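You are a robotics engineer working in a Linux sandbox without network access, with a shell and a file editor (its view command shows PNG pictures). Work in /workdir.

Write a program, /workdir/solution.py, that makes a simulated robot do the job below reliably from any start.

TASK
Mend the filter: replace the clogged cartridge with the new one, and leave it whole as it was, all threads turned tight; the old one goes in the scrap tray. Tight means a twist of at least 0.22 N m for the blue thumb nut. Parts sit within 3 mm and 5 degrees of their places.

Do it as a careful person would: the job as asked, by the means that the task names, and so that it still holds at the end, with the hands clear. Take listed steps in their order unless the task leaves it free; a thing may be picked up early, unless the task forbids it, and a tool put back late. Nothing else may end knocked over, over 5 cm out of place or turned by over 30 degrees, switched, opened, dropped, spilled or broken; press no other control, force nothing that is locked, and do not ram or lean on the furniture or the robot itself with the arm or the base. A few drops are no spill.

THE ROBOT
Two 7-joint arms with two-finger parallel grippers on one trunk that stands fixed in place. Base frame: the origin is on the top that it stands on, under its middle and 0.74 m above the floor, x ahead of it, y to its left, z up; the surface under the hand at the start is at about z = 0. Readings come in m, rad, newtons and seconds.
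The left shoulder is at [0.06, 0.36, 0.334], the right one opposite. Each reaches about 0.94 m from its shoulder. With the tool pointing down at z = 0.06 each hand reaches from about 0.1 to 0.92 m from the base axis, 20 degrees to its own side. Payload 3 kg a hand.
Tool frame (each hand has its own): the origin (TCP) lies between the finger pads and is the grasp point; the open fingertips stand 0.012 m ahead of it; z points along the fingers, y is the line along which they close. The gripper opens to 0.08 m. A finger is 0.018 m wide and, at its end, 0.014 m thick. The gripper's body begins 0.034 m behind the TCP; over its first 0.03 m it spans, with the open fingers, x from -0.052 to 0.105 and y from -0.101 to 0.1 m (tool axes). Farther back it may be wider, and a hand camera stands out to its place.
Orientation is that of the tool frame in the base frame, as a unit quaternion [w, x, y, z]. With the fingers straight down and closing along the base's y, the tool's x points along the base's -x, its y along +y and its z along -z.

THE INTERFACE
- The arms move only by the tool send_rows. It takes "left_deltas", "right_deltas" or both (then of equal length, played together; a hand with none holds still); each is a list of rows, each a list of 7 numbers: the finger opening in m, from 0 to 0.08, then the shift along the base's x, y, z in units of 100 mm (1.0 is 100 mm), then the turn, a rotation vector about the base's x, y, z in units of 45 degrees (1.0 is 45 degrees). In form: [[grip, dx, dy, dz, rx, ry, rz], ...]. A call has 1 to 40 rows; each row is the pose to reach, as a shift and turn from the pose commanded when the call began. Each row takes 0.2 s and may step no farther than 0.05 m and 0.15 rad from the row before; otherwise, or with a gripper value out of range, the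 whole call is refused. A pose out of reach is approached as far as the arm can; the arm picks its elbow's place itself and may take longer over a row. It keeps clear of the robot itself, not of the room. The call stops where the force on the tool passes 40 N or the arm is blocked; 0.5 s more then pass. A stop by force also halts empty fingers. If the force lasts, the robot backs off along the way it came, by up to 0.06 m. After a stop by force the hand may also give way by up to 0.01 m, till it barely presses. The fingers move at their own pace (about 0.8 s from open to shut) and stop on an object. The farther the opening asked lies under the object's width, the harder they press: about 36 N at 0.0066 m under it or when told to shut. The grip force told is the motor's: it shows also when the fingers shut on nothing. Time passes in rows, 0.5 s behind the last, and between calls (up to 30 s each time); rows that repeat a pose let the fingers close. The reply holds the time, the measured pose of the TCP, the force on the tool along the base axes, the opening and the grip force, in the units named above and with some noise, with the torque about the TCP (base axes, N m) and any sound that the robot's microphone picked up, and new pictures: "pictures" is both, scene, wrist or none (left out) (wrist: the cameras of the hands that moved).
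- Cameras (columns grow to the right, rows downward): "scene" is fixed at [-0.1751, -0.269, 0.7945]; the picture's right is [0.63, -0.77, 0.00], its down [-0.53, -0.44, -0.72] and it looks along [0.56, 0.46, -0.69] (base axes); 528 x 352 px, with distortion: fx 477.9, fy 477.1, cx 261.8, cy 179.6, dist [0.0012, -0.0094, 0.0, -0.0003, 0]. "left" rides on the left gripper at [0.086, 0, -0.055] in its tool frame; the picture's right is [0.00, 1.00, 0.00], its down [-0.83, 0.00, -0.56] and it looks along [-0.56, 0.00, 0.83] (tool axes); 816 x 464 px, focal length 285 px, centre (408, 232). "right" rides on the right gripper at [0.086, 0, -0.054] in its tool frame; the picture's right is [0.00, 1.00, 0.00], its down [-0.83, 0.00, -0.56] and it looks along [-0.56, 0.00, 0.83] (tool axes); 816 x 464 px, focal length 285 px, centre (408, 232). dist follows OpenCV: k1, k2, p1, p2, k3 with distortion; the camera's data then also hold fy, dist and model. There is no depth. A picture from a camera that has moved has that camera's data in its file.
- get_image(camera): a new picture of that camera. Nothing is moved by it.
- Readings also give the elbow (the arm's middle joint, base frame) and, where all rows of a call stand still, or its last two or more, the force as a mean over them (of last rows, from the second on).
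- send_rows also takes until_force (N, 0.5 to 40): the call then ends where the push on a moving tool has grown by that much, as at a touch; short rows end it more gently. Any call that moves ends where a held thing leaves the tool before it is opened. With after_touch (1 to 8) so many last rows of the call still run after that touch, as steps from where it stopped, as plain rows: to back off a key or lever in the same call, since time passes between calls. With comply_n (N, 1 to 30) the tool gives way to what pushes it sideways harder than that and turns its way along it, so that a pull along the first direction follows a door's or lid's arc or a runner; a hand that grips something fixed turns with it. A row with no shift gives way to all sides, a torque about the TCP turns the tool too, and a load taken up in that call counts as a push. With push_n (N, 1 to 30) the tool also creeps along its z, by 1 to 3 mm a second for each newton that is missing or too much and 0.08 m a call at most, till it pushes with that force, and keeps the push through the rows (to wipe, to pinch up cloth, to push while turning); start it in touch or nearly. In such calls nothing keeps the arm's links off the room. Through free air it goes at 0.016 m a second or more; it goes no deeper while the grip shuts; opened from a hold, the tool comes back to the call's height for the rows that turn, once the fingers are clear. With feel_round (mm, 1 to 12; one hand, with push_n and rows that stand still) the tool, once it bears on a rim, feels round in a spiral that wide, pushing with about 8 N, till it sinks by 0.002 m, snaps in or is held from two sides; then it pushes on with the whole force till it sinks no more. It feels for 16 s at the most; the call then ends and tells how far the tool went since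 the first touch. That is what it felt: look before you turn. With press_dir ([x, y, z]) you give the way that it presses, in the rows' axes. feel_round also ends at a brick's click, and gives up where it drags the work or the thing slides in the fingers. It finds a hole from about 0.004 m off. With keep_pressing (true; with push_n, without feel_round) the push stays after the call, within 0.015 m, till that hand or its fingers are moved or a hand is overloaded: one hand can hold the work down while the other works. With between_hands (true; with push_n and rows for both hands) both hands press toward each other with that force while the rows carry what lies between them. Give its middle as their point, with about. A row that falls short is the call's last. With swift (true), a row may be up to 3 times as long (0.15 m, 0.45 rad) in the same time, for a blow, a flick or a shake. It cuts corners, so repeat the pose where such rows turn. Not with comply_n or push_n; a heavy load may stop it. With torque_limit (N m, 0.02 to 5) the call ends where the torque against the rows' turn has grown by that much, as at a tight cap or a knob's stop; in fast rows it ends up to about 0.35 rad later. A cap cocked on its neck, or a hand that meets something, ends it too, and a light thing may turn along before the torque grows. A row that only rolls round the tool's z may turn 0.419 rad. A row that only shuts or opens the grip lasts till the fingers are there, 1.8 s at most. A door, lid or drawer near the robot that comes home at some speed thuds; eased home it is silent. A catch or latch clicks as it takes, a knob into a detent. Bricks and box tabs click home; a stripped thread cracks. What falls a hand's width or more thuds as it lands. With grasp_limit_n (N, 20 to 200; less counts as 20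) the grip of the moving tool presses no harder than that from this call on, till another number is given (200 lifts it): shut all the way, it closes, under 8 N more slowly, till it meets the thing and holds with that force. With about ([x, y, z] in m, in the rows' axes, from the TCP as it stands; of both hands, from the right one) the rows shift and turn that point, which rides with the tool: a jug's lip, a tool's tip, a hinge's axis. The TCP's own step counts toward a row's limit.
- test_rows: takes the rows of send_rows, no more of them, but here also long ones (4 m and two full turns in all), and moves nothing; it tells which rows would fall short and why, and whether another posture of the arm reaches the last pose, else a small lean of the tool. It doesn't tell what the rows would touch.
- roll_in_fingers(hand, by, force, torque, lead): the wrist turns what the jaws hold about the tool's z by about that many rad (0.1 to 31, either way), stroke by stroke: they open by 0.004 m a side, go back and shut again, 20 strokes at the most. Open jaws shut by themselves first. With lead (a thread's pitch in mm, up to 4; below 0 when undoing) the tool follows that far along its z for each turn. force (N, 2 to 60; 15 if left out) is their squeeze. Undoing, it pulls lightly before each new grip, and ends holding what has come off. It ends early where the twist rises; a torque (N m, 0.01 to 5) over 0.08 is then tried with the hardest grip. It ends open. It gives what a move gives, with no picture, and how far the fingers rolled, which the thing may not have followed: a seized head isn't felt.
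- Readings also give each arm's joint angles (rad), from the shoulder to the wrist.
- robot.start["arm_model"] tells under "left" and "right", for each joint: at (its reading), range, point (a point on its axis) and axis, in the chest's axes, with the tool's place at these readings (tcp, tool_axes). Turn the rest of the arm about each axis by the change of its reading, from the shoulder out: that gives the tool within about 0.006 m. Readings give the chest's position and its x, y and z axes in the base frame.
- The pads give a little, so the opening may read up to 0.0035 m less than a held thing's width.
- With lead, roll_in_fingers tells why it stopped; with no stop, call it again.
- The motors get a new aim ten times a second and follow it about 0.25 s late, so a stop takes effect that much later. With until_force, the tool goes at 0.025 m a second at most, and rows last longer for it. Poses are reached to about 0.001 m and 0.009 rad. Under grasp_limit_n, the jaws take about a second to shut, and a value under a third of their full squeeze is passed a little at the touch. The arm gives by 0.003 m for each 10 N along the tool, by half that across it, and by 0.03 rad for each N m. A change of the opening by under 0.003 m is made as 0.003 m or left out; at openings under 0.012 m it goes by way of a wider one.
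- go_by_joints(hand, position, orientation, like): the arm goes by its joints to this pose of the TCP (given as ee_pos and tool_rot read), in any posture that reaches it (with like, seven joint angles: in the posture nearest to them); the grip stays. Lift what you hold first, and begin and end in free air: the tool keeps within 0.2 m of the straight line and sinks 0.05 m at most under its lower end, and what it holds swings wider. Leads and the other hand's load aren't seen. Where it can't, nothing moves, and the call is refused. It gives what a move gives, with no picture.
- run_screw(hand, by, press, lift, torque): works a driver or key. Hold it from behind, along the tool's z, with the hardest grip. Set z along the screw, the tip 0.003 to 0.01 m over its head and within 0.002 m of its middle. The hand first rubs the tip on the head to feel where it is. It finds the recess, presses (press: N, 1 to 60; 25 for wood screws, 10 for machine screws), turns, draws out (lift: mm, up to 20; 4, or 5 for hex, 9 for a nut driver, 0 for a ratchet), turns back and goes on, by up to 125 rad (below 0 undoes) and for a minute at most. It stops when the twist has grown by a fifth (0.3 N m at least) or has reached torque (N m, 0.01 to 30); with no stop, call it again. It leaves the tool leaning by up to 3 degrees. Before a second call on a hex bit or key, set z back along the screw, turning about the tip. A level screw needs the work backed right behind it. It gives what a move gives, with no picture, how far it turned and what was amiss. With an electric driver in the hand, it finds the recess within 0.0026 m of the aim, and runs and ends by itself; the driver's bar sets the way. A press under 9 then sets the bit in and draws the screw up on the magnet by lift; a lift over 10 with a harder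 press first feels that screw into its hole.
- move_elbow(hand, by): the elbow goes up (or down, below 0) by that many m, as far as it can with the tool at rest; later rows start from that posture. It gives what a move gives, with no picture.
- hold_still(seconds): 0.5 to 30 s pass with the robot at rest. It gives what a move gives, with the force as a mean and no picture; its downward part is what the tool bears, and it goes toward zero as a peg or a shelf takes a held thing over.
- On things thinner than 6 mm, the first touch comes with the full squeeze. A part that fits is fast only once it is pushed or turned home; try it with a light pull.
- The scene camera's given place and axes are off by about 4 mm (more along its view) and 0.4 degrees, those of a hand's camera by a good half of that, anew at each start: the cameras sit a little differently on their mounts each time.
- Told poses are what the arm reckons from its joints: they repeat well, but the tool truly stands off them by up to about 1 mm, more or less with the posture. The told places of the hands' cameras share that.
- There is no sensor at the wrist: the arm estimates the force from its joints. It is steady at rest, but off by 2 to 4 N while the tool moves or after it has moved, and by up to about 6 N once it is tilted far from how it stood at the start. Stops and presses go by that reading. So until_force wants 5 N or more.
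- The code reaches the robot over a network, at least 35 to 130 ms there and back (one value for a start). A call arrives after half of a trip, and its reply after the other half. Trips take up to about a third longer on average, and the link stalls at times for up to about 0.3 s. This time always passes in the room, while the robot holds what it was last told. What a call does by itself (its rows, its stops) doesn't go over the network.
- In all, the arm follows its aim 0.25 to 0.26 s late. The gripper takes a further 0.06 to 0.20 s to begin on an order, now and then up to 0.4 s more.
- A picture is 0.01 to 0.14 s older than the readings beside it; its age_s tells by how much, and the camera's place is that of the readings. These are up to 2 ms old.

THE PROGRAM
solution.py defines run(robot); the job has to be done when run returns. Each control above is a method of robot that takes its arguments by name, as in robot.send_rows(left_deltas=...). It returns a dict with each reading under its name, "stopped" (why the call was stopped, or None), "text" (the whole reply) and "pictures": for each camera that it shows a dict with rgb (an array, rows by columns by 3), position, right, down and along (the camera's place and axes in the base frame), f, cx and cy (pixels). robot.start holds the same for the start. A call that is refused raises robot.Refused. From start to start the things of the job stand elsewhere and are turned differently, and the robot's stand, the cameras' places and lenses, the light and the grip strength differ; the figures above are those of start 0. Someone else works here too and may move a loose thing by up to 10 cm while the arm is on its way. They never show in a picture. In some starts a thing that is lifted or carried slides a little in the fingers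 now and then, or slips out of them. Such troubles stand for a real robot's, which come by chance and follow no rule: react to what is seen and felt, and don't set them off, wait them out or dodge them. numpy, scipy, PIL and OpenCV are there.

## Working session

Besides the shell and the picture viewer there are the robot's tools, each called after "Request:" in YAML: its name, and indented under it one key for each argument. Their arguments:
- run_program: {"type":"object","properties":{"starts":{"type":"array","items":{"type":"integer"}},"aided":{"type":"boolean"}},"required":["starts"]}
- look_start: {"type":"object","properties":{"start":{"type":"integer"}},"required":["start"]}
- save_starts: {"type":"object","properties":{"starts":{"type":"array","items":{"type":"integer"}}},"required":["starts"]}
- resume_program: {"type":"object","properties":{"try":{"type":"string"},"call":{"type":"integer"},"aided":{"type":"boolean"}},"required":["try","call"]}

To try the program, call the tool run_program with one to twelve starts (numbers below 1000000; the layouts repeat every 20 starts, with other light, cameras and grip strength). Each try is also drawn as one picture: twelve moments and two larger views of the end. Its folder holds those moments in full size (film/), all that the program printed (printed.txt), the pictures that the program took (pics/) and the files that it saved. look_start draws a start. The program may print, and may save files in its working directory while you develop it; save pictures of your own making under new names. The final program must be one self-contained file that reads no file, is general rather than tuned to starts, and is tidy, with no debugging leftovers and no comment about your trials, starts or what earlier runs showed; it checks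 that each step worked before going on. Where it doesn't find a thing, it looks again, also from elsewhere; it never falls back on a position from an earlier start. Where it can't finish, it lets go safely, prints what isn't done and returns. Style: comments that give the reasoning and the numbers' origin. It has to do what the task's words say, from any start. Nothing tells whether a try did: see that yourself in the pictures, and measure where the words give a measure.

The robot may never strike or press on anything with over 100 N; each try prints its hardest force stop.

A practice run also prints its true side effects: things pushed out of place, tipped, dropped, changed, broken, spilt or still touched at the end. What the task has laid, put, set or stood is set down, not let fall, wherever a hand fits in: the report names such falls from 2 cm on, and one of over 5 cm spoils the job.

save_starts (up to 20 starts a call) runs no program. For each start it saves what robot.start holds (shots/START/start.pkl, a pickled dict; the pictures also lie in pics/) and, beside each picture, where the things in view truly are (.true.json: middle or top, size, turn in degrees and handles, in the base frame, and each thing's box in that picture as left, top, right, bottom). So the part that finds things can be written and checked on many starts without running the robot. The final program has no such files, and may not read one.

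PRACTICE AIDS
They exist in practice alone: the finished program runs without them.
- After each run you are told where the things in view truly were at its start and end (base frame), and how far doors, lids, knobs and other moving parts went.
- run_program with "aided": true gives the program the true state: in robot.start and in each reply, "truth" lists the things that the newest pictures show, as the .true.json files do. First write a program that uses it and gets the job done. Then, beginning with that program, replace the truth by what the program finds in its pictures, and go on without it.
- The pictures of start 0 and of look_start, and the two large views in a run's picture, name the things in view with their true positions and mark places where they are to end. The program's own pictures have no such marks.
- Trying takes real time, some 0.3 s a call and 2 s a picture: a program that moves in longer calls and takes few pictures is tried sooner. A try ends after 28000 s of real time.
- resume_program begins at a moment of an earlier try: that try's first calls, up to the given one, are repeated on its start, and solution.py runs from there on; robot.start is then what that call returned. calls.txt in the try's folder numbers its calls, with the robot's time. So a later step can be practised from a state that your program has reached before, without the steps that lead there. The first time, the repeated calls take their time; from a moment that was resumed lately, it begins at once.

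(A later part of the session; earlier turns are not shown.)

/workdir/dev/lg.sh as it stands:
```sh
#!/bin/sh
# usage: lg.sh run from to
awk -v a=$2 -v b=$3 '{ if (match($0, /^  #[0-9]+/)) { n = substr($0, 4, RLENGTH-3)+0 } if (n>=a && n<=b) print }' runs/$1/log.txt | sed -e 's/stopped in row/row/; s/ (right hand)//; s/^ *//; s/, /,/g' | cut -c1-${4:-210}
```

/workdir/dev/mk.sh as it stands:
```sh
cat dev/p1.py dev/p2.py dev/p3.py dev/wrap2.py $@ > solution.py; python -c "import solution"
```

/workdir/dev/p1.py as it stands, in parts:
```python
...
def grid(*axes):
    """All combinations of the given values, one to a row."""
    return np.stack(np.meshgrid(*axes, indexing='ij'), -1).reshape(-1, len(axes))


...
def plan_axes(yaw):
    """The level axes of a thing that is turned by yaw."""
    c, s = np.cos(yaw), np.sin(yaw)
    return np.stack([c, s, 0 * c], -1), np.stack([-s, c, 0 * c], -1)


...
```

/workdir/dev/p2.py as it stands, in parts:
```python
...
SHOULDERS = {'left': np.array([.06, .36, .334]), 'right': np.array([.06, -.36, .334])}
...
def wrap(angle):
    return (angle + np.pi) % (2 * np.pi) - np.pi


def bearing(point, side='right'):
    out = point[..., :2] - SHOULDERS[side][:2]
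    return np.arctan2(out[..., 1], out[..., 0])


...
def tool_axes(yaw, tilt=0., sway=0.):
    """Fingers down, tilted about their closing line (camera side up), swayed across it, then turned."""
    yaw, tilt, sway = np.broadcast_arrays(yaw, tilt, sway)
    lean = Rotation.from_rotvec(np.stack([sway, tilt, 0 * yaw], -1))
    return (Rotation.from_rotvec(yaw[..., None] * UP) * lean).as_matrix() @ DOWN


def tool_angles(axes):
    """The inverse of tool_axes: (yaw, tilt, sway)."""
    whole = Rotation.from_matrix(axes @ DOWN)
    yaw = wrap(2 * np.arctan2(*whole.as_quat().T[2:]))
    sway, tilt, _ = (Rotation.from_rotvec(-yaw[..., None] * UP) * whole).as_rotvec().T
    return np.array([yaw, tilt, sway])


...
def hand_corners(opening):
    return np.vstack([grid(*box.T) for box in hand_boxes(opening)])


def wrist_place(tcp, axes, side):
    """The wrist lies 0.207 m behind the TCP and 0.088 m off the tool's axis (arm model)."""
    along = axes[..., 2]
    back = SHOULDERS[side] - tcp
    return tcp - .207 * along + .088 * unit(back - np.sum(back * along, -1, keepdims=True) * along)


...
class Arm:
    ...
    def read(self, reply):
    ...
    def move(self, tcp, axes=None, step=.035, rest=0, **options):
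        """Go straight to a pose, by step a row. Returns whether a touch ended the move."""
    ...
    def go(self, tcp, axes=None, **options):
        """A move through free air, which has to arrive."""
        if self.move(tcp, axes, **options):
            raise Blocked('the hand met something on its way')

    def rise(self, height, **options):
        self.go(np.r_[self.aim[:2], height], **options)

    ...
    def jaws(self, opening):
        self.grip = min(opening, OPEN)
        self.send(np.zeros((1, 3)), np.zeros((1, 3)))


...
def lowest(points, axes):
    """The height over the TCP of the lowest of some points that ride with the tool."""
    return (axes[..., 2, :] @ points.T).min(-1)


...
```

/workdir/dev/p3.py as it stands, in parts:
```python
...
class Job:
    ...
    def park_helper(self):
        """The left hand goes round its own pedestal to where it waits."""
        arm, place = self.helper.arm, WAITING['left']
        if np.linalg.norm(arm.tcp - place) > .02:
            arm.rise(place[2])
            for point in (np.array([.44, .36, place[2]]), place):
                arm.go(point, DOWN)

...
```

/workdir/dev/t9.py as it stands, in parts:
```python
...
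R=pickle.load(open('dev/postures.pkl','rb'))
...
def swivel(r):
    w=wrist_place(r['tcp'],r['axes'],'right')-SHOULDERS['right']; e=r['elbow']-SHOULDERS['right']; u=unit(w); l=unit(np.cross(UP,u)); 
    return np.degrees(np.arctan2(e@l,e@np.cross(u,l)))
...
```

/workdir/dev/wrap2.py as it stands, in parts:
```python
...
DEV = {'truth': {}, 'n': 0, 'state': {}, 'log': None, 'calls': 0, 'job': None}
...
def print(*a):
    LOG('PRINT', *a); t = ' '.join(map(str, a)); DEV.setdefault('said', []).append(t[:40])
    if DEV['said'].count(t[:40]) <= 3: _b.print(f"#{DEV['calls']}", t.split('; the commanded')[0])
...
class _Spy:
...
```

View /workdir/dev/a.png

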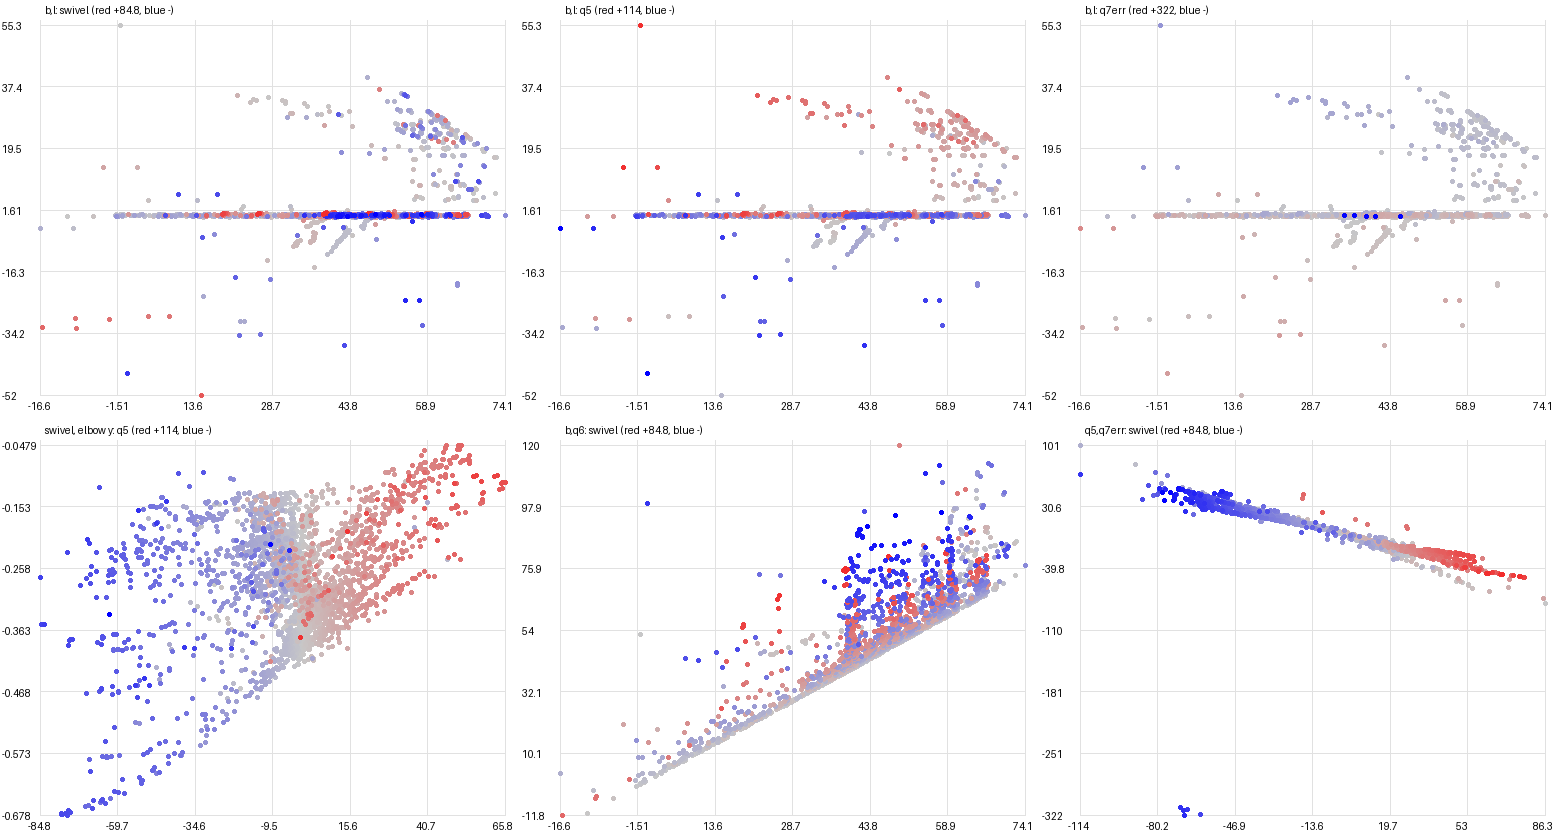

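```bash
cd /workdir && cat > dev/t10.py <<'E'
import sys; sys.path.insert(0,'dev')
from t9 import *
from collections import defaultdict
D=defaultdict(list)
for r in R: D[r['run']].append(r)
for k,v in D.items():
    if k[:3] in ('020','023'): print(k,' '.join('%d'%swivel(r) for r in v))
for k in ('020_start40','020_start53'):
    print(k)
    for r in D[k][:24]: print('  ',r['call'],r['who'][:28],r['tcp'].round(2),np.degrees(tool_angles(r['axes'])).round()[:2],'sw %d'%swivel(r),r['elbow'].round(2),r['q'].round(2))
E
python dev/t10.py | cut -c1-260
```

```text
020_start40 1 -4 -11 -13 -7 -3 0 0 -2 0 1 1 2 -11 -12 -13 1 -2 -10 -11 -12 8 9 -21 -7 -12 -13 -36 -16 7 36 40 -27 -16 14 -8 -11 -20 -22 -19 -4 -13 -15 -18 -20 7 -19 -21 -23 -60 -66 -26 -45 -45
020_start41 2 0 -1 -2 -1 0 -2 -4 -14 1 3 0 0 -2 -2 -3 1 1 -3 -3 -4 4 5 -13 -4 -9 -10 -17 -9 0 1 6 6 2 -3 2 2 2 2 -2 1 0 4 0 -2 6 -5 -3 -6 -4 0 3 1 5 3 0 4 4 3 0 -1 2 6 6
020_start42 6 16 0 0 3 7 7 4 -5 8 5 -1 -1 3 2 1 0 0 -2 3 3 1 0 0 -4 1 1 2 0 1 -11 4 9 -4 1 0 0 -1 2 -14 -9 -21 -11 4 9 0 -4 -7 16 17 -5 -4 -5 1 3 4 -7 -1 -4 0 3 3 -4 -3 -18 -17 -3 2 2
020_start44 2 3 1 0 0 0 0 -2 -10 0 0 -3 0 0 0 0 -1 0 -4 -3 0 0 0 -6 0 0 -1 0 0 -7 0 -1 -1 1 -9 0 -2 -5 0 0 -9 0 -2 -3 -12 -12 -6 -1 3 4 1 0 0 2 3 0 0 0 0 1 0 0 0 -1 -2 -2 0 0 -1 0 -9 -10
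020_start46 9 10 4 0 0 0 9 4 -2 0 -2 26 25 11 14 19 23 19 10 13 18 28 32 36 23 30 32 34 42 30 -9 -15 -23 -1 26 -10 -15 -6 -10 0 16 3 -9 18 19 10 24 21 24 -6 -10 -52 -61 -5 -30 -30
020_start48 1 0 0 0 0 0 -4 -7 -18 0 1 0 0 0 0 -1 0 0 0 0 -2 -5 -4 -10 0 -2 -3 -11 -5 -3 0 8 5 0 0 1 1 0 0 -3 1 4 -1 2 0 0 2 2 0 0 0 0 3 3
020_start51 3 7 0 0 0 1 -1 -5 -12 1 0 4 3 5 2 -2 -6 -8 4 2 -1 12 2 -10 3 -2 -3 -13 -6 -4 3 4 1 1 -2 0 2 -4 0 -1 -1 -5 -2 1 -3 -3 9 14 4 3 -5 -8 -9 7 4 2 -4 -5 3 1 1 0 4 -13 -14
020_start52 4 9 0 0 1 3 2 0 -5 2 1 9 9 6 4 0 -6 -10 6 5 1 14 20 -22 12 -9 -12 -38 -17 5 -4 -5 0 7 15 -5 -8 9 4 10 -15 -20 -21 16 11 16 -17 -16 6 5 1 0 5 -11 -13
020_start53 6 17 -1 0 4 9 7 1 0 11 10 5 7 13 11 7 0 -6 14 12 8 11 6 -13 11 0 -2 -20 -8 0 0 0 2 7 5 -10 -11 7 5 7 -3 -7 -9 10 7 0 0 0 7 6 -5 -5 7 -10 -11
020_start54 4 8 1 0 1 2 1 0 -7 1 0 0 0 3 1 -1 6 5 2 1 0 -4 -4 -12 3 -2 -3 -12 -6 -1 2 4 1 0 -2 -6 -6 0 0 1 0 0 0 2 1 0 1 0 1 0 0 4 -14 -15
020_start55 5 12 1 0 2 4 6 1 -3 5 2 5 5 5 4 0 -6 -9 5 4 1 -3 -2 -13 5 -1 -2 -22 -8 0 2 2 1 3 -1 -8 -9 3 3 -5 -7 -8 5 0 4 4 -8 -9 3 2 0 0 5 -14 -15
020_start57 3 -1 -1 -5 -4 -2 3 0 -10 0 0 0 0 -4 -5 -6 3 1 -4 -5 -6 6 7 -18 -5 -13 -15 -20 -12 0 1 3 1 0 0 0 0 0 -4 0 0 -2 0 0 -4 0 0 0 0 0 0 0 0 1 0 0 0 0 -2 -2 0 0 -5 -6 0 -3 -4
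023_start107 5 8 3 0 1 1 3 0 -11 1 0 21 32 22 20 21 -26 -7 1 0 -2 3 8 -16 2 -8 -11 -28 -13 1 0 0 0 1 1 0 -1 1 -1 2 -11 -15 -16 8 3 11 -5 -6 2 0 2 0 2 -13 -13
023_start111 3 7 1 0 1 1 0 -4 -12 1 0 5 5 6 3 -2 -6 -10 6 3 -2 6 16 -24 9 -12 -15 -32 -18 5 -2 -3 0 5 3 -1 -1 4 0 5 -8 -12 -14 11 -2 6 5 -7 -8 5 2 0 4 -14 -15
020_start40
   6 survey [0.3  0.09 0.33] [ 0. -0.] sw 1 [ 0.07 -0.31  0.66] [ 0.79 -0.12  0.28  2.2   0.04  1.05  1.05]
   8 look_at-calibrate-survey [0.29 0.21 0.3 ] [-19.   0.] sw -4 [ 0.14 -0.23  0.62] [ 0.86  0.23  0.34  1.87 -0.09  1.06  1.56]
   11 look_at-calibrate-survey [0.29 0.21 0.3 ] [159.   0.] sw -11 [ 0.16 -0.24  0.62] [ 0.56  0.27  0.67  1.86 -0.2   1.07 -1.47]
   13 look_at-calibrate-survey [0.29 0.21 0.21] [159.   0.] sw -13 [ 0.18 -0.21  0.6 ] [ 0.64  0.4   0.58  1.95 -0.29  0.87 -1.41]
   15 look_at-calibrate-survey [0.29 0.21 0.2 ] [70.  0.] sw -7 [ 0.16 -0.21  0.6 ] [ 0.84  0.36  0.36  1.96 -0.16  0.85  0.05]
   17 look_at-calibrate-survey [0.29 0.21 0.2 ] [-19.  -0.] sw -3 [ 0.14 -0.2   0.61] [ 1.03  0.34  0.15  1.96 -0.07  0.84  1.55]
   19 look_at-lookouts-search [0.32 0.13 0.32] [16.  0.] sw 0 [ 0.1  -0.28  0.65] [ 0.9   0.04  0.18  2.06 -0.    1.05  0.8 ]
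   21 look_at-confirm-search [ 0.32 -0.06  0.21] [ 4. -0.] sw 0 [ 0.06 -0.36  0.66] [ 0.83 -0.26  0.04  2.71  0.02  0.69  0.78]
   23 look_at-confirm-search [ 0.32 -0.06  0.21] [101.  -0.] sw -2 [ 0.07 -0.37  0.66] [ 1.01 -0.26 -0.16  2.71 -0.06  0.69 -0.85]
   25 look_at-inspect-reach_nut [0.29 0.21 0.21] [-23.   0.] sw 0 [ 0.13 -0.19  0.61] [ 1.22  0.32 -0.04  1.95  0.02  0.86  1.56]
   32 reach_nut-unscrew-take_off [0.29 0.21 0.17] [-36.  -0.] sw 1 [ 0.13 -0.17  0.59] [ 1.24  0.4  -0.06  1.97  0.03  0.78  1.79]
   72 check_hold-set_down-take_off [0.23 0.07 0.2 ] [30.  0.] sw 1 [ 0.08 -0.29  0.65] [ 0.67 -0.05  0.54  2.49  0.04  0.69  0.66]
   79 look_at-look_over-set_down [0.23 0.08 0.21] [-0. -0.] sw 2 [ 0.07 -0.3   0.65] [ 0.64 -0.07  0.57  2.49  0.06  0.71  1.17]
   81 look_at-pick-take_off [0.29 0.21 0.21] [0. 0.] sw -11 [ 0.17 -0.21  0.6 ] [ 0.7   0.38  0.51  1.95 -0.24  0.88  1.33]
   85 pick-take_off [0.29 0.21 0.19] [0. 0.] sw -12 [ 0.18 -0.2   0.59] [ 0.71  0.42  0.5   1.96 -0.26  0.83  1.35]
   87 pick-take_off [0.29 0.21 0.15] [0. 0.] sw -13 [ 0.19 -0.19  0.58] [ 0.74  0.49  0.46  1.97 -0.31  0.76  1.38]
   92 check_hold-set_down-take_off [0.37 0.05 0.28] [0. 0.] sw 1 [ 0.1  -0.3   0.65] [ 0.49 -0.04  0.44  2.26  0.02  0.92  0.91]
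   99 look_at-look_over-set_down [0.37 0.05 0.21] [0. 0.] sw -2 [ 0.13 -0.28  0.64] [ 0.49  0.08  0.43  2.33 -0.05  0.75  0.96]
   101 look_at-pick-take_off [0.29 0.21 0.21] [0. 0.] sw -10 [ 0.17 -0.21  0.6 ] [ 0.73  0.37  0.48  1.95 -0.22  0.88  1.32]
   105 pick-take_off [0.29 0.21 0.19] [0. 0.] sw -11 [ 0.18 -0.2   0.6 ] [ 0.74  0.4   0.47  1.96 -0.24  0.84  1.34]
   107 pick-take_off [0.29 0.21 0.15] [0. 0.] sw -12 [ 0.19 -0.19  0.58] [ 0.76  0.47  0.44  1.97 -0.28  0.76  1.37]
   112 check_hold-set_down-take_off [ 0.22 -0.03  0.2 ] [-15.   0.] sw 8 [ 0.   -0.36  0.66] [ 0.69 -0.36  0.45  2.8   0.25  0.69  1.19]
   119 look_at-look_over-set_down [ 0.23 -0.03  0.21] [0. 0.] sw 9 [-0.   -0.36  0.66] [ 0.69 -0.38  0.45  2.79  0.25  0.72  0.92]
   121 look_at-scrap-take_off [0.28 0.33 0.26] [72.  0.] sw -21 [ 0.19 -0.14  0.54] [ 0.87  0.67  0.54  1.37 -0.35  1.2   0.18]
020_start53
   6 survey [0.3  0.09 0.33] [0. 0.] sw 6 [ 0.06 -0.3   0.66] [ 0.3  -0.15  0.76  2.2   0.12  1.06  0.99]
   8 look_at-calibrate-survey [ 0.33 -0.11  0.3 ] [-43.   0.] sw 17 [-0.06 -0.34  0.64] [ 0.2  -0.59  0.53  2.66  0.33  1.03  1.23]
   11 look_at-calibrate-survey [ 0.33 -0.11  0.3 ] [134.   0.] sw -1 [ 0.   -0.42  0.65] [ 0.79 -0.51 -0.04  2.67 -0.02  0.99 -1.58]
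   13 look_at-calibrate-survey [ 0.33 -0.11  0.21] [134.   0.] sw 0 [ 0.05 -0.38  0.66] [ 0.78 -0.32 -0.04  2.79 -0.02  0.68 -1.58]
   15 look_at-calibrate-survey [ 0.33 -0.11  0.2 ] [46. -0.] sw 4 [ 0.03 -0.36  0.66] [ 0.55 -0.33  0.22  2.79  0.11  0.68 -0.13]
   17 look_at-calibrate-survey [ 0.33 -0.11  0.2 ] [-43.   0.] sw 9 [ 0.01 -0.34  0.66] [ 0.3  -0.36  0.49  2.78  0.26  0.7   1.31]
   19 look_at-lookouts-search [ 0.37 -0.15  0.32] [-12.   0.] sw 7 [-0.03 -0.37  0.65] [ 0.34 -0.53  0.24  2.61  0.14  1.05  0.68]
   21 look_at-confirm-search [ 0.47 -0.26  0.21] [-32.  -0.] sw 1 [ 0.09 -0.35  0.66] [ 0.1  -0.17  0.14  2.61  0.04  0.7   0.78]
   23 look_at-confirm-search [ 0.47 -0.26  0.21] [65. -0.] sw 0 [ 0.09 -0.35  0.66] [ 0.26 -0.17 -0.01  2.61 -0.    0.7  -0.9 ]
   25 look_at-inspect-reach_nut [ 0.33 -0.11  0.21] [-48.  -0.] sw 11 [-0.01 -0.33  0.65] [ 0.23 -0.4   0.55  2.77  0.3   0.74  1.35]
   32 reach_nut-unscrew-take_off [ 0.33 -0.11  0.17] [-73.  -0.] sw 10 [ 0.03 -0.31  0.66] [ 0.12 -0.28  0.68  2.8   0.32  0.58  1.79]
   70 check_hold-set_down-take_off [ 0.39 -0.31  0.2 ] [15.  0.] sw 5 [-0.01 -0.34  0.65] [-0.04 -0.47  0.22  2.91  0.15  0.7  -0.23]
   77 look_at-look_over-set_down [ 0.39 -0.31  0.21] [0. 0.] sw 7 [-0.02 -0.33  0.65] [-0.11 -0.5   0.3   2.9   0.22  0.73 -0.01]
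   79 look_at-pick-take_off [ 0.33 -0.11  0.21] [0. 0.] sw 13 [-0.01 -0.32  0.65] [ 0.15 -0.41  0.64  2.78  0.36  0.74  0.47]
   83 pick-take_off [ 0.33 -0.11  0.19] [0. 0.] sw 11 [ 0.01 -0.31  0.65] [ 0.13 -0.33  0.67  2.79  0.35  0.64  0.48]
   85 pick-take_off [ 0.33 -0.11  0.14] [0. 0.] sw 7 [ 0.06 -0.31  0.66] [ 0.07 -0.18  0.72  2.82  0.27  0.48  0.54]
   90 check_hold-set_down-take_off [0.4  0.04 0.28] [ 0. -0.] sw 0 [ 0.11 -0.3   0.65] [ 0.03 -0.02  0.84  2.24  0.02  0.91  0.85]
   97 look_at-look_over-set_down [0.4  0.04 0.21] [ 0. -0.] sw -6 [ 0.16 -0.3   0.64] [ 0.05  0.13  0.82  2.3  -0.14  0.76  0.96]
   99 look_at-pick-take_off [ 0.33 -0.11  0.21] [ 0. -0.] sw 14 [-0.01 -0.32  0.65] [ 0.13 -0.42  0.66  2.78  0.38  0.74  0.45]
   103 pick-take_off [ 0.33 -0.11  0.19] [0. 0.] sw 12 [ 0.   -0.31  0.65] [ 0.12 -0.36  0.68  2.79  0.37  0.66  0.47]
   105 pick-take_off [ 0.33 -0.11  0.15] [0. 0.] sw 8 [ 0.05 -0.3   0.66] [ 0.06 -0.21  0.74  2.82  0.3   0.5   0.52]
   110 check_hold-set_down-take_off [0.26 0.03 0.2 ] [-15.   0.] sw 11 [ 0.03 -0.29  0.65] [ 0.05 -0.22  1.06  2.57  0.3   0.7   1.13]
   117 look_at-look_over-set_down [0.27 0.03 0.21] [0. 0.] sw 6 [ 0.05 -0.3   0.66] [ 0.34 -0.17  0.75  2.57  0.18  0.71  0.94]
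   119 look_at-scrap-take_off [0.35 0.17 0.26] [0. 0.] sw -13 [ 0.19 -0.25  0.61] [ 0.4   0.33  0.72  1.92 -0.26  0.99  1.24]
```

```bash
cd /workdir && cat > dev/t11.py <<'E'
import sys; sys.path.insert(0,'dev')
from t9 import *
seen=0
for i,r in enumerate(R):
    if r['elbow'][1]<-.5 and (R[i-1]['elbow'][1]>=-.5):
        print(r['run'])
        for r in R[i-2:i+2]: print('   ',r['call'],r['who'][:28],r['tcp'].round(2),np.degrees(tool_angles(r['axes'])).round()[:2],'sw %d'%swivel(r),r['elbow'].round(2),r['q'].round(1))
E
python dev/t11.py | cut -c1-170 | head -75
```

```text
016_start37
    19 look_at-lookouts-search [ 0.35 -0.02  0.32] [3. 0.] sw -5 [ 0.07 -0.39  0.66] [ 1.2 -0.3 -0.3  2.4 -0.1  1.   0.9]
    21 look_at-confirm-search [ 0.35 -0.22  0.21] [-20.   0.] sw -11 [ 0.01 -0.46  0.64] [ 0.8 -0.6 -0.4  2.9 -0.3  0.8  1. ]
    23 look_at-confirm-search [ 0.35 -0.22  0.21] [77.  0.] sw -24 [ 0.04 -0.52  0.62] [ 1.1 -0.7 -0.8  2.9 -0.6  0.8 -0.5]
    25 look_at-inspect-reach_nut [0.4  0.07 0.21] [-39.  -0.] sw 4 [ 0.12 -0.24  0.63] [ 1.3  0.2 -0.4  2.2  0.1  0.8  1.5]
016_start39
    154 look_at-take_stock [0.33 0.   0.26] [-0. -0.] sw -45 [ 0.26 -0.45  0.58] [-0.8  0.8  1.8  2.4 -0.8  1.1  1.5]
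    156 look_at-take_stock [0.36 0.28 0.26] [ 0. -0.] sw -51 [ 0.29 -0.19  0.5 ] [ 0.4  0.9  1.2  1.4 -0.8  1.4  1.5]
    158 look_at-look_over-take_stock [ 0.45 -0.2   0.21] [0. 0.] sw -49 [ 0.18 -0.57  0.55] [-1.4  0.9  1.8  2.6 -1.   1.1  1.1]
    160 look_at-look_over-take_stock [ 0.34 -0.2   0.21] [-0.  0.] sw -48 [ 0.13 -0.6   0.54] [-1.6  1.   2.   2.8 -1.   1.1  1.2]
016_start39
    164 look_at-look_over-take_stock [0.27 0.16 0.21] [-0. -0.] sw -39 [ 0.27 -0.29  0.57] [-0.   0.7  1.3  2.1 -0.8  1.   1.7]
    166 look_at-look_over-take_stock [0.36 0.28 0.21] [0. 0.] sw -47 [ 0.29 -0.18  0.49] [ 0.4  0.9  1.   1.4 -0.8  1.2  1.5]
    168 look_at-pick-put_on [ 0.44 -0.2   0.21] [-0.  0.] sw -44 [ 0.17 -0.55  0.57] [-1.4  0.8  1.8  2.6 -0.9  1.   1.1]
    172 pick-put_on [ 0.44 -0.2   0.13] [-0. 37.] sw -52 [ 0.29 -0.52  0.5 ] [-0.9  0.9  1.3  2.2 -0.6  1.4  0.8]
016_start39
    223 check_hold-thread_on-put_on [0.33 0.   0.28] [-0.  0.] sw -26 [ 0.18 -0.42  0.63] [-1.1  0.5  2.   2.4 -0.5  1.   1.3]
    232 look_at-inspect-finish [0.33 0.   0.22] [ 0. -0.] sw -17 [ 0.17 -0.37  0.64] [-0.9  0.3  1.9  2.5 -0.4  0.8  1.2]
    234 look_at-pick-put_on [ 0.34 -0.2   0.21] [ 0. -0.] sw -38 [ 0.1  -0.57  0.58] [-1.7  0.8  2.1  2.9 -0.8  1.   1.1]
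    238 pick-put_on [ 0.34 -0.2   0.06] [ 0. -0.] sw -15 [ 0.2  -0.38  0.63] [-0.7  0.2  1.   2.9 -1.   0.2  1.2]
016_start9
    105 pick-take_off [0.32 0.07 0.19] [0. 0.] sw -15 [ 0.18 -0.3   0.63] [-0.2  0.3  1.2  2.4 -0.4  0.7  1.3]
    107 pick-take_off [0.32 0.07 0.15] [0. 0.] sw -19 [ 0.21 -0.3   0.62] [-0.   0.4  1.   2.4 -0.5  0.7  1.4]
    112 check_hold-set_down-take_off [ 0.31 -0.16  0.2 ] [-30.   0.] sw -30 [ 0.11 -0.53  0.61] [-1.7  0.7  2.2  2.9 -0.7  0.9  1.7]
    119 look_at-look_over-set_down [ 0.31 -0.16  0.21] [0. 0.] sw 22 [-0.08 -0.31  0.63] [ 0.1 -0.6  0.7  2.9  0.6  0.8  0.3]
020_start42
    169 look_at-lookouts-search [ 0.36 -0.24  0.26] [-0.  0.] sw -14 [-0.02 -0.48  0.63] [ 0.7 -0.7 -0.4  2.9 -0.3  0.9  0.6]
    171 look_at-confirm-search [ 0.36 -0.24  0.21] [-24.   0.] sw -9 [ 0.   -0.44  0.65] [ 0.7 -0.5 -0.3  2.9 -0.2  0.8  1. ]
    173 look_at-confirm-search [ 0.36 -0.24  0.21] [73. -0.] sw -21 [ 0.03 -0.5   0.63] [ 1.  -0.6 -0.7  2.9 -0.5  0.8 -0.5]
    175 look_at-pick-put_on [ 0.36 -0.24  0.21] [ 0. -0.] sw -11 [ 0.01 -0.45  0.64] [ 0.7 -0.6 -0.4  2.9 -0.3  0.8  0.6]
021_start61
    247 pick-bring_within_grip-put_o [ 0.5  -0.1   0.04] [ 79. -13.] sw 0 [ 0.25 -0.24  0.57] [ 0.5  0.5  0.1  2.5  0.4 -0.2 -1.2]
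    255 check_hold-set_down-bring_wi [ 0.29 -0.08  0.24] [-15. -16.] sw 3 [ 0.01 -0.41  0.65] [ 0.9 -0.5  0.1  2.8 -0.3  0.7  1.5]
    262 look_at-look_over-set_down [ 0.33 -0.09  0.21] [ 0. -0.] sw -40 [ 0.2  -0.51  0.59] [ 1.9 -0.7 -1.2  2.7 -0.9  1.   1.4]
    264 look_at-pick-bring_within_gr [ 0.33 -0.09  0.21] [-14.  -0.] sw -37 [ 0.19 -0.5   0.6 ] [ 1.9 -0.7 -1.2  2.7 -0.8  0.9  1.6]
021_start67
    140 look_at-confirm-search [0.26 0.22 0.21] [25. -0.] sw 27 [ 0.01 -0.15  0.58] [-1.  -0.5  2.2  2.   0.5  0.9  0.5]
    142 look_at-confirm-search [0.26 0.22 0.21] [122.  -0.] sw 16 [ 0.05 -0.17  0.6 ] [-1.3 -0.4  2.4  2.   0.3  0.9 -1.1]
    144 look_at-lookouts-search [ 0.37 -0.27  0.32] [-30.  -0.] sw -31 [-0.01 -0.55  0.59] [-2.2  0.9  2.5  2.7 -0.5  1.2  1.2]
    147 look_at-confirm-search [ 0.37 -0.27  0.21] [-164.   -1.] sw -74 [ 0.11 -0.67  0.41] [-1.7  1.4  1.9  2.8 -1.2  1.5 -2.3]
021_start67
    170 look_at-confirm-search [0.28 0.24 0.21] [24. -0.] sw -42 [ 0.28 -0.22  0.54] [ 0.3  0.8  1.2  1.8 -0.8  1.1  1.3]
    172 look_at-confirm-search [0.28 0.24 0.21] [121.  -0.] sw -57 [ 0.32 -0.24  0.49] [ 0.2  1.   1.3  1.8 -1.   1.3 -0.3]
    174 look_at-lookouts-search [ 0.37 -0.12  0.32] [84. -0.] sw -58 [ 0.22 -0.58  0.52] [-1.2  1.1  2.1  2.5 -0.9  1.4 -0.1]
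    176 look_at-confirm-search [0.4  0.03 0.21] [ 3. -0.] sw -31 [ 0.24 -0.37  0.6 ] [-0.5  0.5  1.4  2.3 -0.7  0.9  1.3]
021_start67
    194 look_at-confirm-search [0.28 0.2  0.21] [23. -0.] sw -39 [ 0.27 -0.25  0.56] [ 0.1  0.7  1.2  2.  -0.8  1.   1.3]
    196 look_at-confirm-search [0.28 0.2  0.21] [120.  -0.] sw -55 [ 0.32 -0.27  0.51] [ 0.   0.9  1.4  1.9 -1.   1.2 -0.3]
    198 look_at-lookouts-search [ 0.37 -0.27  0.32] [62. -0.] sw -65 [ 0.09 -0.66  0.47] [-1.7  1.3  2.2  2.7 -0.9  1.6  0. ]
    200 look_at-confirm-search [ 0.37 -0.3   0.21] [-35.  -0.] sw -46 [ 0.03 -0.6   0.55] [-2.   1.   2.   2.9 -1.   1.1  1.5]
021_start67
    222 look_at-confirm-search [0.37 0.18 0.21] [14. -0.] sw -39 [ 0.29 -0.27  0.55] [ 0.1  0.7  1.1  1.9 -0.8  1.1  1.3]
    224 look_at-confirm-search [0.37 0.18 0.21] [111.  -0.] sw -55 [ 0.33 -0.29  0.5 ] [-0.   1.   1.3  1.8 -1.   1.2 -0.3]
    226 look_at-lookouts-search [ 0.37 -0.12  0.32] [164.  -0.] sw -68 [ 0.25 -0.58  0.48] [-1.1  1.2  2.1  2.5 -1.   1.6 -1.4]
    228 look_at-confirm-search [0.29 0.15 0.21] [20. -1.] sw -27 [ 0.23 -0.28  0.6 ] [-0.   0.5  1.2  2.2 -0.6  0.9  1.2]
021_start67
    247 pick-take_off [0.34 0.01 0.19] [-0. -0.] sw -17 [ 0.18 -0.35  0.64] [-0.7  0.3  1.6  2.5 -0.4  0.7  1.2]
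    249 pick-take_off [0.34 0.01 0.15] [-0. -0.] sw -18 [ 0.2  -0.33  0.63] [-0.4  0.3  1.3  2.5 -0.5  0.6  1.3]
    254 check_hold-set_down-take_off [ 0.36 -0.14  0.2 ] [75. -0.] sw -46 [ 0.19 -0.56  0.56] [-1.3  0.9  1.9  2.7 -1.   1.   0. ]
    261 look_at-look_over-set_down [ 0.36 -0.14  0.21] [-0. -0.] sw -31 [ 0.14 -0.51  0.61] [-1.5  0.6  2.1  2.7 -0.7  0.9  1.2]
021_start67
    311 look_at-confirm-search [0.28 0.22 0.21] [23.  0.] sw 30 [ 0.01 -0.14  0.57] [-1.  -0.6  2.1  1.9  0.6  1.   0.4]
    313 look_at-confirm-search [0.28 0.22 0.21] [121.   0.] sw 18 [ 0.06 -0.16  0.59] [-1.3 -0.5  2.4  1.9  0.4  0.9 -1.1]
    315 look_at-lookouts-search [ 0.37 -0.12  0.32] [-8. -0.] sw -25 [ 0.1  -0.5   0.63] [-1.7  0.6  2.4  2.6 -0.4  1.1  1.2]
    317 look_at-confirm-search [0.45 0.18 0.21] [8. 0.] sw 24 [ 0.12 -0.13  0.56] [-1.6 -0.6  2.4  1.7  0.5  1.   0.5]
021_start67
    339 look_at-confirm-search [0.26 0.24 0.21] [26.  0.] sw 27 [ 0.02 -0.14  0.57] [-1.1 -0.6  2.2  1.9  0.5  1.   0.5]
    341 look_at-confirm-search [0.26 0.24 0.21] [123.   0.] sw 18 [ 0.05 -0.15  0.59] [-1.3 -0.5  2.5  1.9  0.4  0.9 -1.1]
    343 look_at-lookouts-search [ 0.37 -0.27  0.32] [-30.   0.] sw -32 [-0.01 -0.56  0.58] [-2.1  0.9  2.5  2.7 -0.5  1.2  1.3]
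    346 look_at-confirm-search [ 0.37 -0.27  0.21] [-163.    0.] sw -76 [ 0.11 -0.68  0.4 ] [-1.7  1.4  1.9  2.8 -1.2  1.5 -2.3]
021_start67
    369 look_at-confirm-search [0.26 0.22 0.21] [25.  0.] sw -45 [ 0.29 -0.24  0.53] [ 0.2  0.8  1.2  1.9 -0.8  1.1  1.3]
    371 look_at-confirm-search [0.26 0.22 0.21] [122.   0.] sw -60 [ 0.33 -0.24  0.49] [ 0.1  1.   1.4  1.8 -1.1  1.3 -0.3]
    373 look_at-lookouts-search [ 0.37 -0.12  0.32] [84.  0.] sw -61 [ 0.23 -0.58  0.51] [-1.2  1.1  2.1  2.5 -0.9  1.5 -0.1]
    375 look_at-confirm-search [ 0.54 -0.06  0.21] [-15.   0.] sw -42 [ 0.29 -0.43  0.56] [-0.6  0.7  1.3  2.1 -0.8  1.1  1.4]Exception ignored on flushing sys.stdout:
BrokenPipeError: [Errno 32] Broken pipe
```

```bash
cd /workdir && python - <<'E'
s=open('dev/wrap2.py').read()
s=s.replace("""q4={q[3]:.2f} q7={q[6]:.2f}\"""","""q4={q[3]:.2f} q7={q[6]:.2f} q3={q[2]:.1f} ey={S[h + '_elbow'][1]:.2f}\"""")
open('dev/wrap2.py','w').write(s)
E
cat > dev/x_shape.py <<'E'


def run(robot):
    spy = _Spy(robot); job = Job(spy); arm = job.arm; S = DEV['state']
    arm.rise(.32); job.park_helper()
    def tell(t):
        e = np.array(S['right_elbow']) - SHOULDERS['right']; l = plan_axes(bearing(arm.tcp))[1]
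        _b.print(t, 't', S['t'], arm.tcp.round(4), 'aside %.3f' % (e @ l), np.round(S['right_joint angles'], 1))
    for p, yaw in (((.3, .3, .26), 0), ((.3, .3, .26), 2.), ((.4, .1, .26), -.5), ((.35, -.1, .26), 1.)):
        arm.go(np.array(p), tool_axes(yaw), rest=1); tell('went')
        r = spy.move_elbow(hand='right', by=.3); arm.read(r); tell('elbow')
        _b.print('   ', [l for l in r['text'].split('\n') if not l.startswith(('left', 'right_', 'chest', 't:'))])
        arm.go(arm.aim); tell('still')
    P = lambda z: np.array([.35, -.29, z])
    arm.go(P(.25), tool_axes(0.)); arm.jaws(.004)
    for yaw, tilt, sway in ((0, 45, 0), (0, 55, 0), (0, 65, 0), (0, 72, 0), (80, 0, 35), (160, -30, 0), (160, -45, 0)):
        ax = tool_axes(*np.radians([yaw, tilt, sway]))
        if abs(wrap(tool_angles(arm.axes)[0] - np.radians(yaw))) > 1:
            arm.go(P(.2), tool_axes(tool_angles(arm.axes)[0])); arm.go(P(.2), tool_axes(np.radians(yaw)))
        arm.go(P(.2), ax); arm.go(P(.08))
        t = arm.move(P(0), step=.003, until_force=6)
        low = lambda Q: round(-1000 * lowest(np.array(Q), arm.axes), 1)
        _b.print(yaw, tilt, sway, t, 'tcp', round(arm.tcp[2] * 1000, 1), 'pads', low(hand_corners(.004)[:8]), 'body52', low(grid([-.052, .105], [-.101, .101], [-.034])), 'body35', low(grid([-.035, .035], [-.101, .101], [-.034])), 'wrist', wrist_place(arm.tcp, arm.axes, 'right').round(3), S['right_elbow'])
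        arm.rise(.2)
E
sh dev/mk.sh dev/x_shape.py; python - <<'E'
import sys; sys.path.insert(0,'/workdir/dev')
from vt import *
for a in ((0,65,0),(80,0,35),(160,-45,0)): print(wrist_place(np.array([.35,-.29,.03]),tool_axes(*np.radians(a)),'right').round(2))
E
```

```text
[ 0.5  -0.31  0.2 ]
[ 0.39 -0.32  0.25]
[ 0.42 -0.35  0.23]
```

Request:
run_program:
  starts: [3]
  aided: true

```text
start 3: the program crashed; ended at 85 s after 42 calls; force stops 1, the hardest at 46 N; side effects: none; picture: runs/029_start3/film.png
truly, at the start (base frame, m): filter head middle [0.406, 0.194, 0.092], turned -79.0 degrees; new cartridge middle [0.413, -0.06, 0.048], turned -137.0 degrees; pressure plate middle [0.406, 0.194, 0.143], turned -79.0 degrees; filter dome middle [0.406, 0.194, 0.108], turned -79.0 degrees; blue thumb nut middle [0.406, 0.194, 0.164], turned -79.0 degrees; clogged cartridge middle [0.406, 0.194, 0.098], turned -79.0 degrees; scrap tray top [0.368, 0.396, 0.013], turned 87.0 degrees; filter leaflet middle [0.634, -0.134, 0.133], turned -94.0 degrees; scrap tray middle [0.368, 0.396, 0.024], turned -93.0 degrees; filter board middle [0.358, 0.172, 0.005], turned -93.0 degrees
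truly, at the end (base frame, m): filter head middle [0.406, 0.194, 0.092], turned -79.0 degrees; new cartridge middle [0.413, -0.06, 0.048], turned -137.0 degrees; pressure plate middle [0.406, 0.194, 0.143], turned -79.0 degrees; filter dome middle [0.406, 0.194, 0.108], turned -79.0 degrees; blue thumb nut middle [0.406, 0.194, 0.164], turned -79.0 degrees; clogged cartridge middle [0.406, 0.194, 0.098], turned -79.0 degrees; scrap tray top [0.368, 0.396, 0.013], turned 87.0 degrees; folded orange t-shirt middle [0.351, 0.84, 0.031], turned -89.0 degrees; folded orange t-shirt middle [0.361, 0.844, 0.01], turned -91.0 degrees; filter leaflet middle [0.654, -0.135, 0.133], turned -90.0 degrees; scrap tray middle [0.368, 0.396, 0.024], turned -93.0 degrees; black peg middle [0.607, 0.79, 0.008], turned -82.0 degrees; teal peg middle [0.607, 0.855, 0.008], turned -96.0 degrees
  0.6  0.6  1.5 -0.4  1.2 -0.6]
elbow t 16.3 [0.2998 0.2999 0.26  ] aside -0.042 [ 0.9  0.6  0.4  1.5 -0.2  1.1 -0.6]
    ['right hand out of reach, approached as far as the arm can: row 1']
still t 17.1 [0.3    0.2998 0.26  ] aside -0.042 [ 0.9  0.6  0.4  1.5 -0.2  1.1 -0.6]
went t 22.1 [0.4    0.0999 0.2602] aside -0.003 [ 0.9  0.2  0.1  2.1 -0.   0.9  1.4]
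elbow t 23.0 [0.3999 0.1    0.2601] aside -0.003 [ 0.9  0.2  0.1  2.1 -0.   0.9  1.4]
    ['right hand out of reach, approached as far as the arm can: row 1']
still t 23.7 [0.3999 0.1    0.2601] aside -0.003 [ 0.9  0.2  0.1  2.1 -0.   0.9  1.4]
went t 27.1 [ 0.35   -0.1002  0.2599] aside -0.017 [ 0.9 -0.4 -0.1  2.7 -0.1  0.8 -0.2]
elbow t 28.0 [ 0.3501 -0.1001  0.2598] aside -0.017 [ 0.9 -0.4 -0.1  2.7 -0.1  0.8 -0.2]
    ['right hand out of reach, approached as far as the arm can: row 1']
still t 28.8 [ 0.3501 -0.1001  0.2598] aside -0.017 [ 0.9 -0.4 -0.1  2.7 -0.1  0.8 -0.2]
0 45 0 True tcp 15.1 pads 14.9 body52 12.6 body35 0.7 wrist [ 0.435 -0.304  0.223] [0.2631, -0.2799, 0.5771]
0 55 0 True tcp 16.6 pads 14.3 body52 23.1 body35 9.2 wrist [ 0.47  -0.304  0.207] [0.2849, -0.274, 0.5542]
0 65 0 True tcp 56.4 pads 13.3 body52 32.8 body35 17.4 wrist [ 0.501 -0.306  0.223] [0.2871, -0.2771, 0.553]
0 72 0 True tcp 63.8 pads 12.3 body52 38.9 body35 22.8 wrist [ 0.51  -0.307  0.21 ] [0.297, -0.2749, 0.5419]
80 0 35 True tcp 23.9 pads 20.0 body52 28.7 body35 28.6 wrist [ 0.392 -0.323  0.243] [0.2219, -0.2451, 0.5929]
Traceback (most recent call last):
  File "solution.py", line 1568, in run
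    arm.go(P(.2), tool_axes(tool_angles(arm.axes)[0])); arm.go(P(.2), tool_axes(np.radians(yaw)))
                                                        ~~~~~~^^^^^^^^^^^^^^^^^^^^^^^^^^^^^^^^^^^
  File "solution.py", line 471, in go
    if self.move(tcp, axes, **options):
       ~~~~~~~~~^^^^^^^^^^^^^^^^^^^^^^
  File "solution.py", line 465, in move
    if self.send(start + (tcp - start) * part - self.aim, turns, **options):
       ~~~~~~~~~^^^^^^^^^^^^^^^^^^^^^^^^^^^^^^^^^^^^^^^^^^^^^^^^^^^^^^^^^^^
  File "solution.py", line 446, in send
    raise Blocked(stop)
<run_path>.Blocked: stopped in row 5 (right hand): the arm was blocked (forearm on something outside); the commanded pose is now the measured one
```

```bash
cd /workdir && head -8 runs/029_start3/printed.txt; sh dev/lg.sh 029_start3 24 44 260 | sed 's/ F=.*w=[0-9.]*//'
```

```text
went t 9.2 [0.2997 0.3    0.2601] aside -0.029 [ 1.   0.6  0.3  1.5 -0.2  1.1  1.3]
elbow t 10.0 [0.2999 0.2997 0.2602] aside -0.029 [ 1.   0.6  0.3  1.5 -0.2  1.1  1.3]
    ['right hand out of reach, approached as far as the arm can: row 1']
still t 10.8 [0.2999 0.2997 0.2601] aside -0.029 [ 1.   0.6  0.3  1.5 -0.2  1.1  1.3]
went t 15.2 [0.3    0.2998 0.2603] aside -0.064 [ 0.8  0.6  0.6  1.5 -0.4  1.2 -0.6]
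elbow t 16.3 [0.2998 0.2999 0.26  ] aside -0.042 [ 0.9  0.6  0.4  1.5 -0.2  1.1 -0.6]
    ['right hand out of reach, approached as far as the arm can: row 1']
still t 17.1 [0.3    0.2998 0.26  ] aside -0.042 [ 0.9  0.6  0.4  1.5 -0.2  1.1 -0.6]
#24 t=46/30 r go p=[350.0,-290.1,79.6] q4=2.37 q7=-0.04 q3=-0.3 ey=-0.29
#25 t=51/33 r  p=[350.6,-290.0,16.6] q4=2.32 q7=-0.08 q3=-0.3 ey=-0.27 row 23: the force on the tool changed by as much as was asked
#26 t=53/35 r go<rise p=[349.3,-289.8,200.5] q4=2.38 q7=0.07 q3=-0.3 ey=-0.33
#27 t=54/35 r go p=[350.4,-290.0,200.6] q4=2.28 q7=0.03 q3=-0.3 ey=-0.32
#28 t=55/36 r go p=[350.2,-289.8,80.0] q4=2.25 q7=-0.06 q3=-0.3 ey=-0.28
#29 t=57/38 r  p=[350.1,-290.2,56.4] q4=2.23 q7=-0.07 q3=-0.3 ey=-0.28 the right wrist leant on something,up to 11 N row 10: the arm was blocked
#30 t=59/39 r go<rise p=[349.9,-289.7,200.3] q4=2.28 q7=0.04 q3=-0.3 ey=-0.32
#31 t=60/40 r go p=[350.8,-289.5,200.3] q4=2.21 q7=0.01 q3=-0.3 ey=-0.31
#32 t=61/41 r go p=[350.3,-290.1,79.5] q4=2.16 q7=-0.07 q3=-0.3 ey=-0.28
#33 t=65/44 r  p=[339.7,-289.8,63.8] q4=2.19 q7=-0.07 q3=-0.3 ey=-0.27 the right wrist leant on something,up to 44 N hardest press of base,trunk or arm so far: 44 N row 10: the arm was blocked (hand on something outside)
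#34 t=66/45 r go<rise p=[339.2,-289.8,200.0] q4=2.25 q7=0.02 q3=-0.3 ey=-0.31 hardest press of base,trunk or arm so far: 44 N
#35 t=69/47 r go p=[350.1,-290.4,200.5] q4=3.00 q7=0.35 q3=-0.2 ey=-0.42 hardest press of base,trunk or arm so far: 44 N
#36 t=72/49 r go p=[350.3,-290.0,199.7] q4=2.99 q7=-0.87 q3=-0.5 ey=-0.47 hardest press of base,trunk or arm so far: 44 N
#37 t=74/50 r go p=[350.2,-289.4,200.6] q4=2.62 q7=-1.23 q3=-0.8 ey=-0.41 hardest press of base,trunk or arm so far: 44 N
#38 t=75/51 r go p=[350.0,-289.8,79.8] q4=2.63 q7=-1.58 q3=-0.8 ey=-0.29 hardest press of base,trunk or arm so far: 44 N
#39 t=80/54 r  p=[350.6,-289.8,23.9] q4=2.58 q7=-1.73 q3=-0.6 ey=-0.25 hardest press of base,trunk or arm so far: 44 N row 21: the force on the tool passed its limit at 46 N (the readings are from after the stop)
#40 t=82/55 r go<rise p=[349.7,-290.4,200.7] q4=2.63 q7=-1.21 q3=-0.8 ey=-0.42 hardest press of base,trunk or arm so far: 44 N
#41 t=83/56 r go p=[349.8,-289.5,201.1] q4=2.99 q7=-0.85 q3=-0.5 ey=-0.47 hardest press of base,trunk or arm so far: 44 N
#42 t=85/58 r go p=[350.0,-291.5,200.0] q4=2.98 q7=-1.23 q3=-0.5 ey=-0.47 the right forearm leant on something,up to 63 N hardest press of base,trunk or arm so far: 47 N row 5: the arm was blocked (forearm on something outsi
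```

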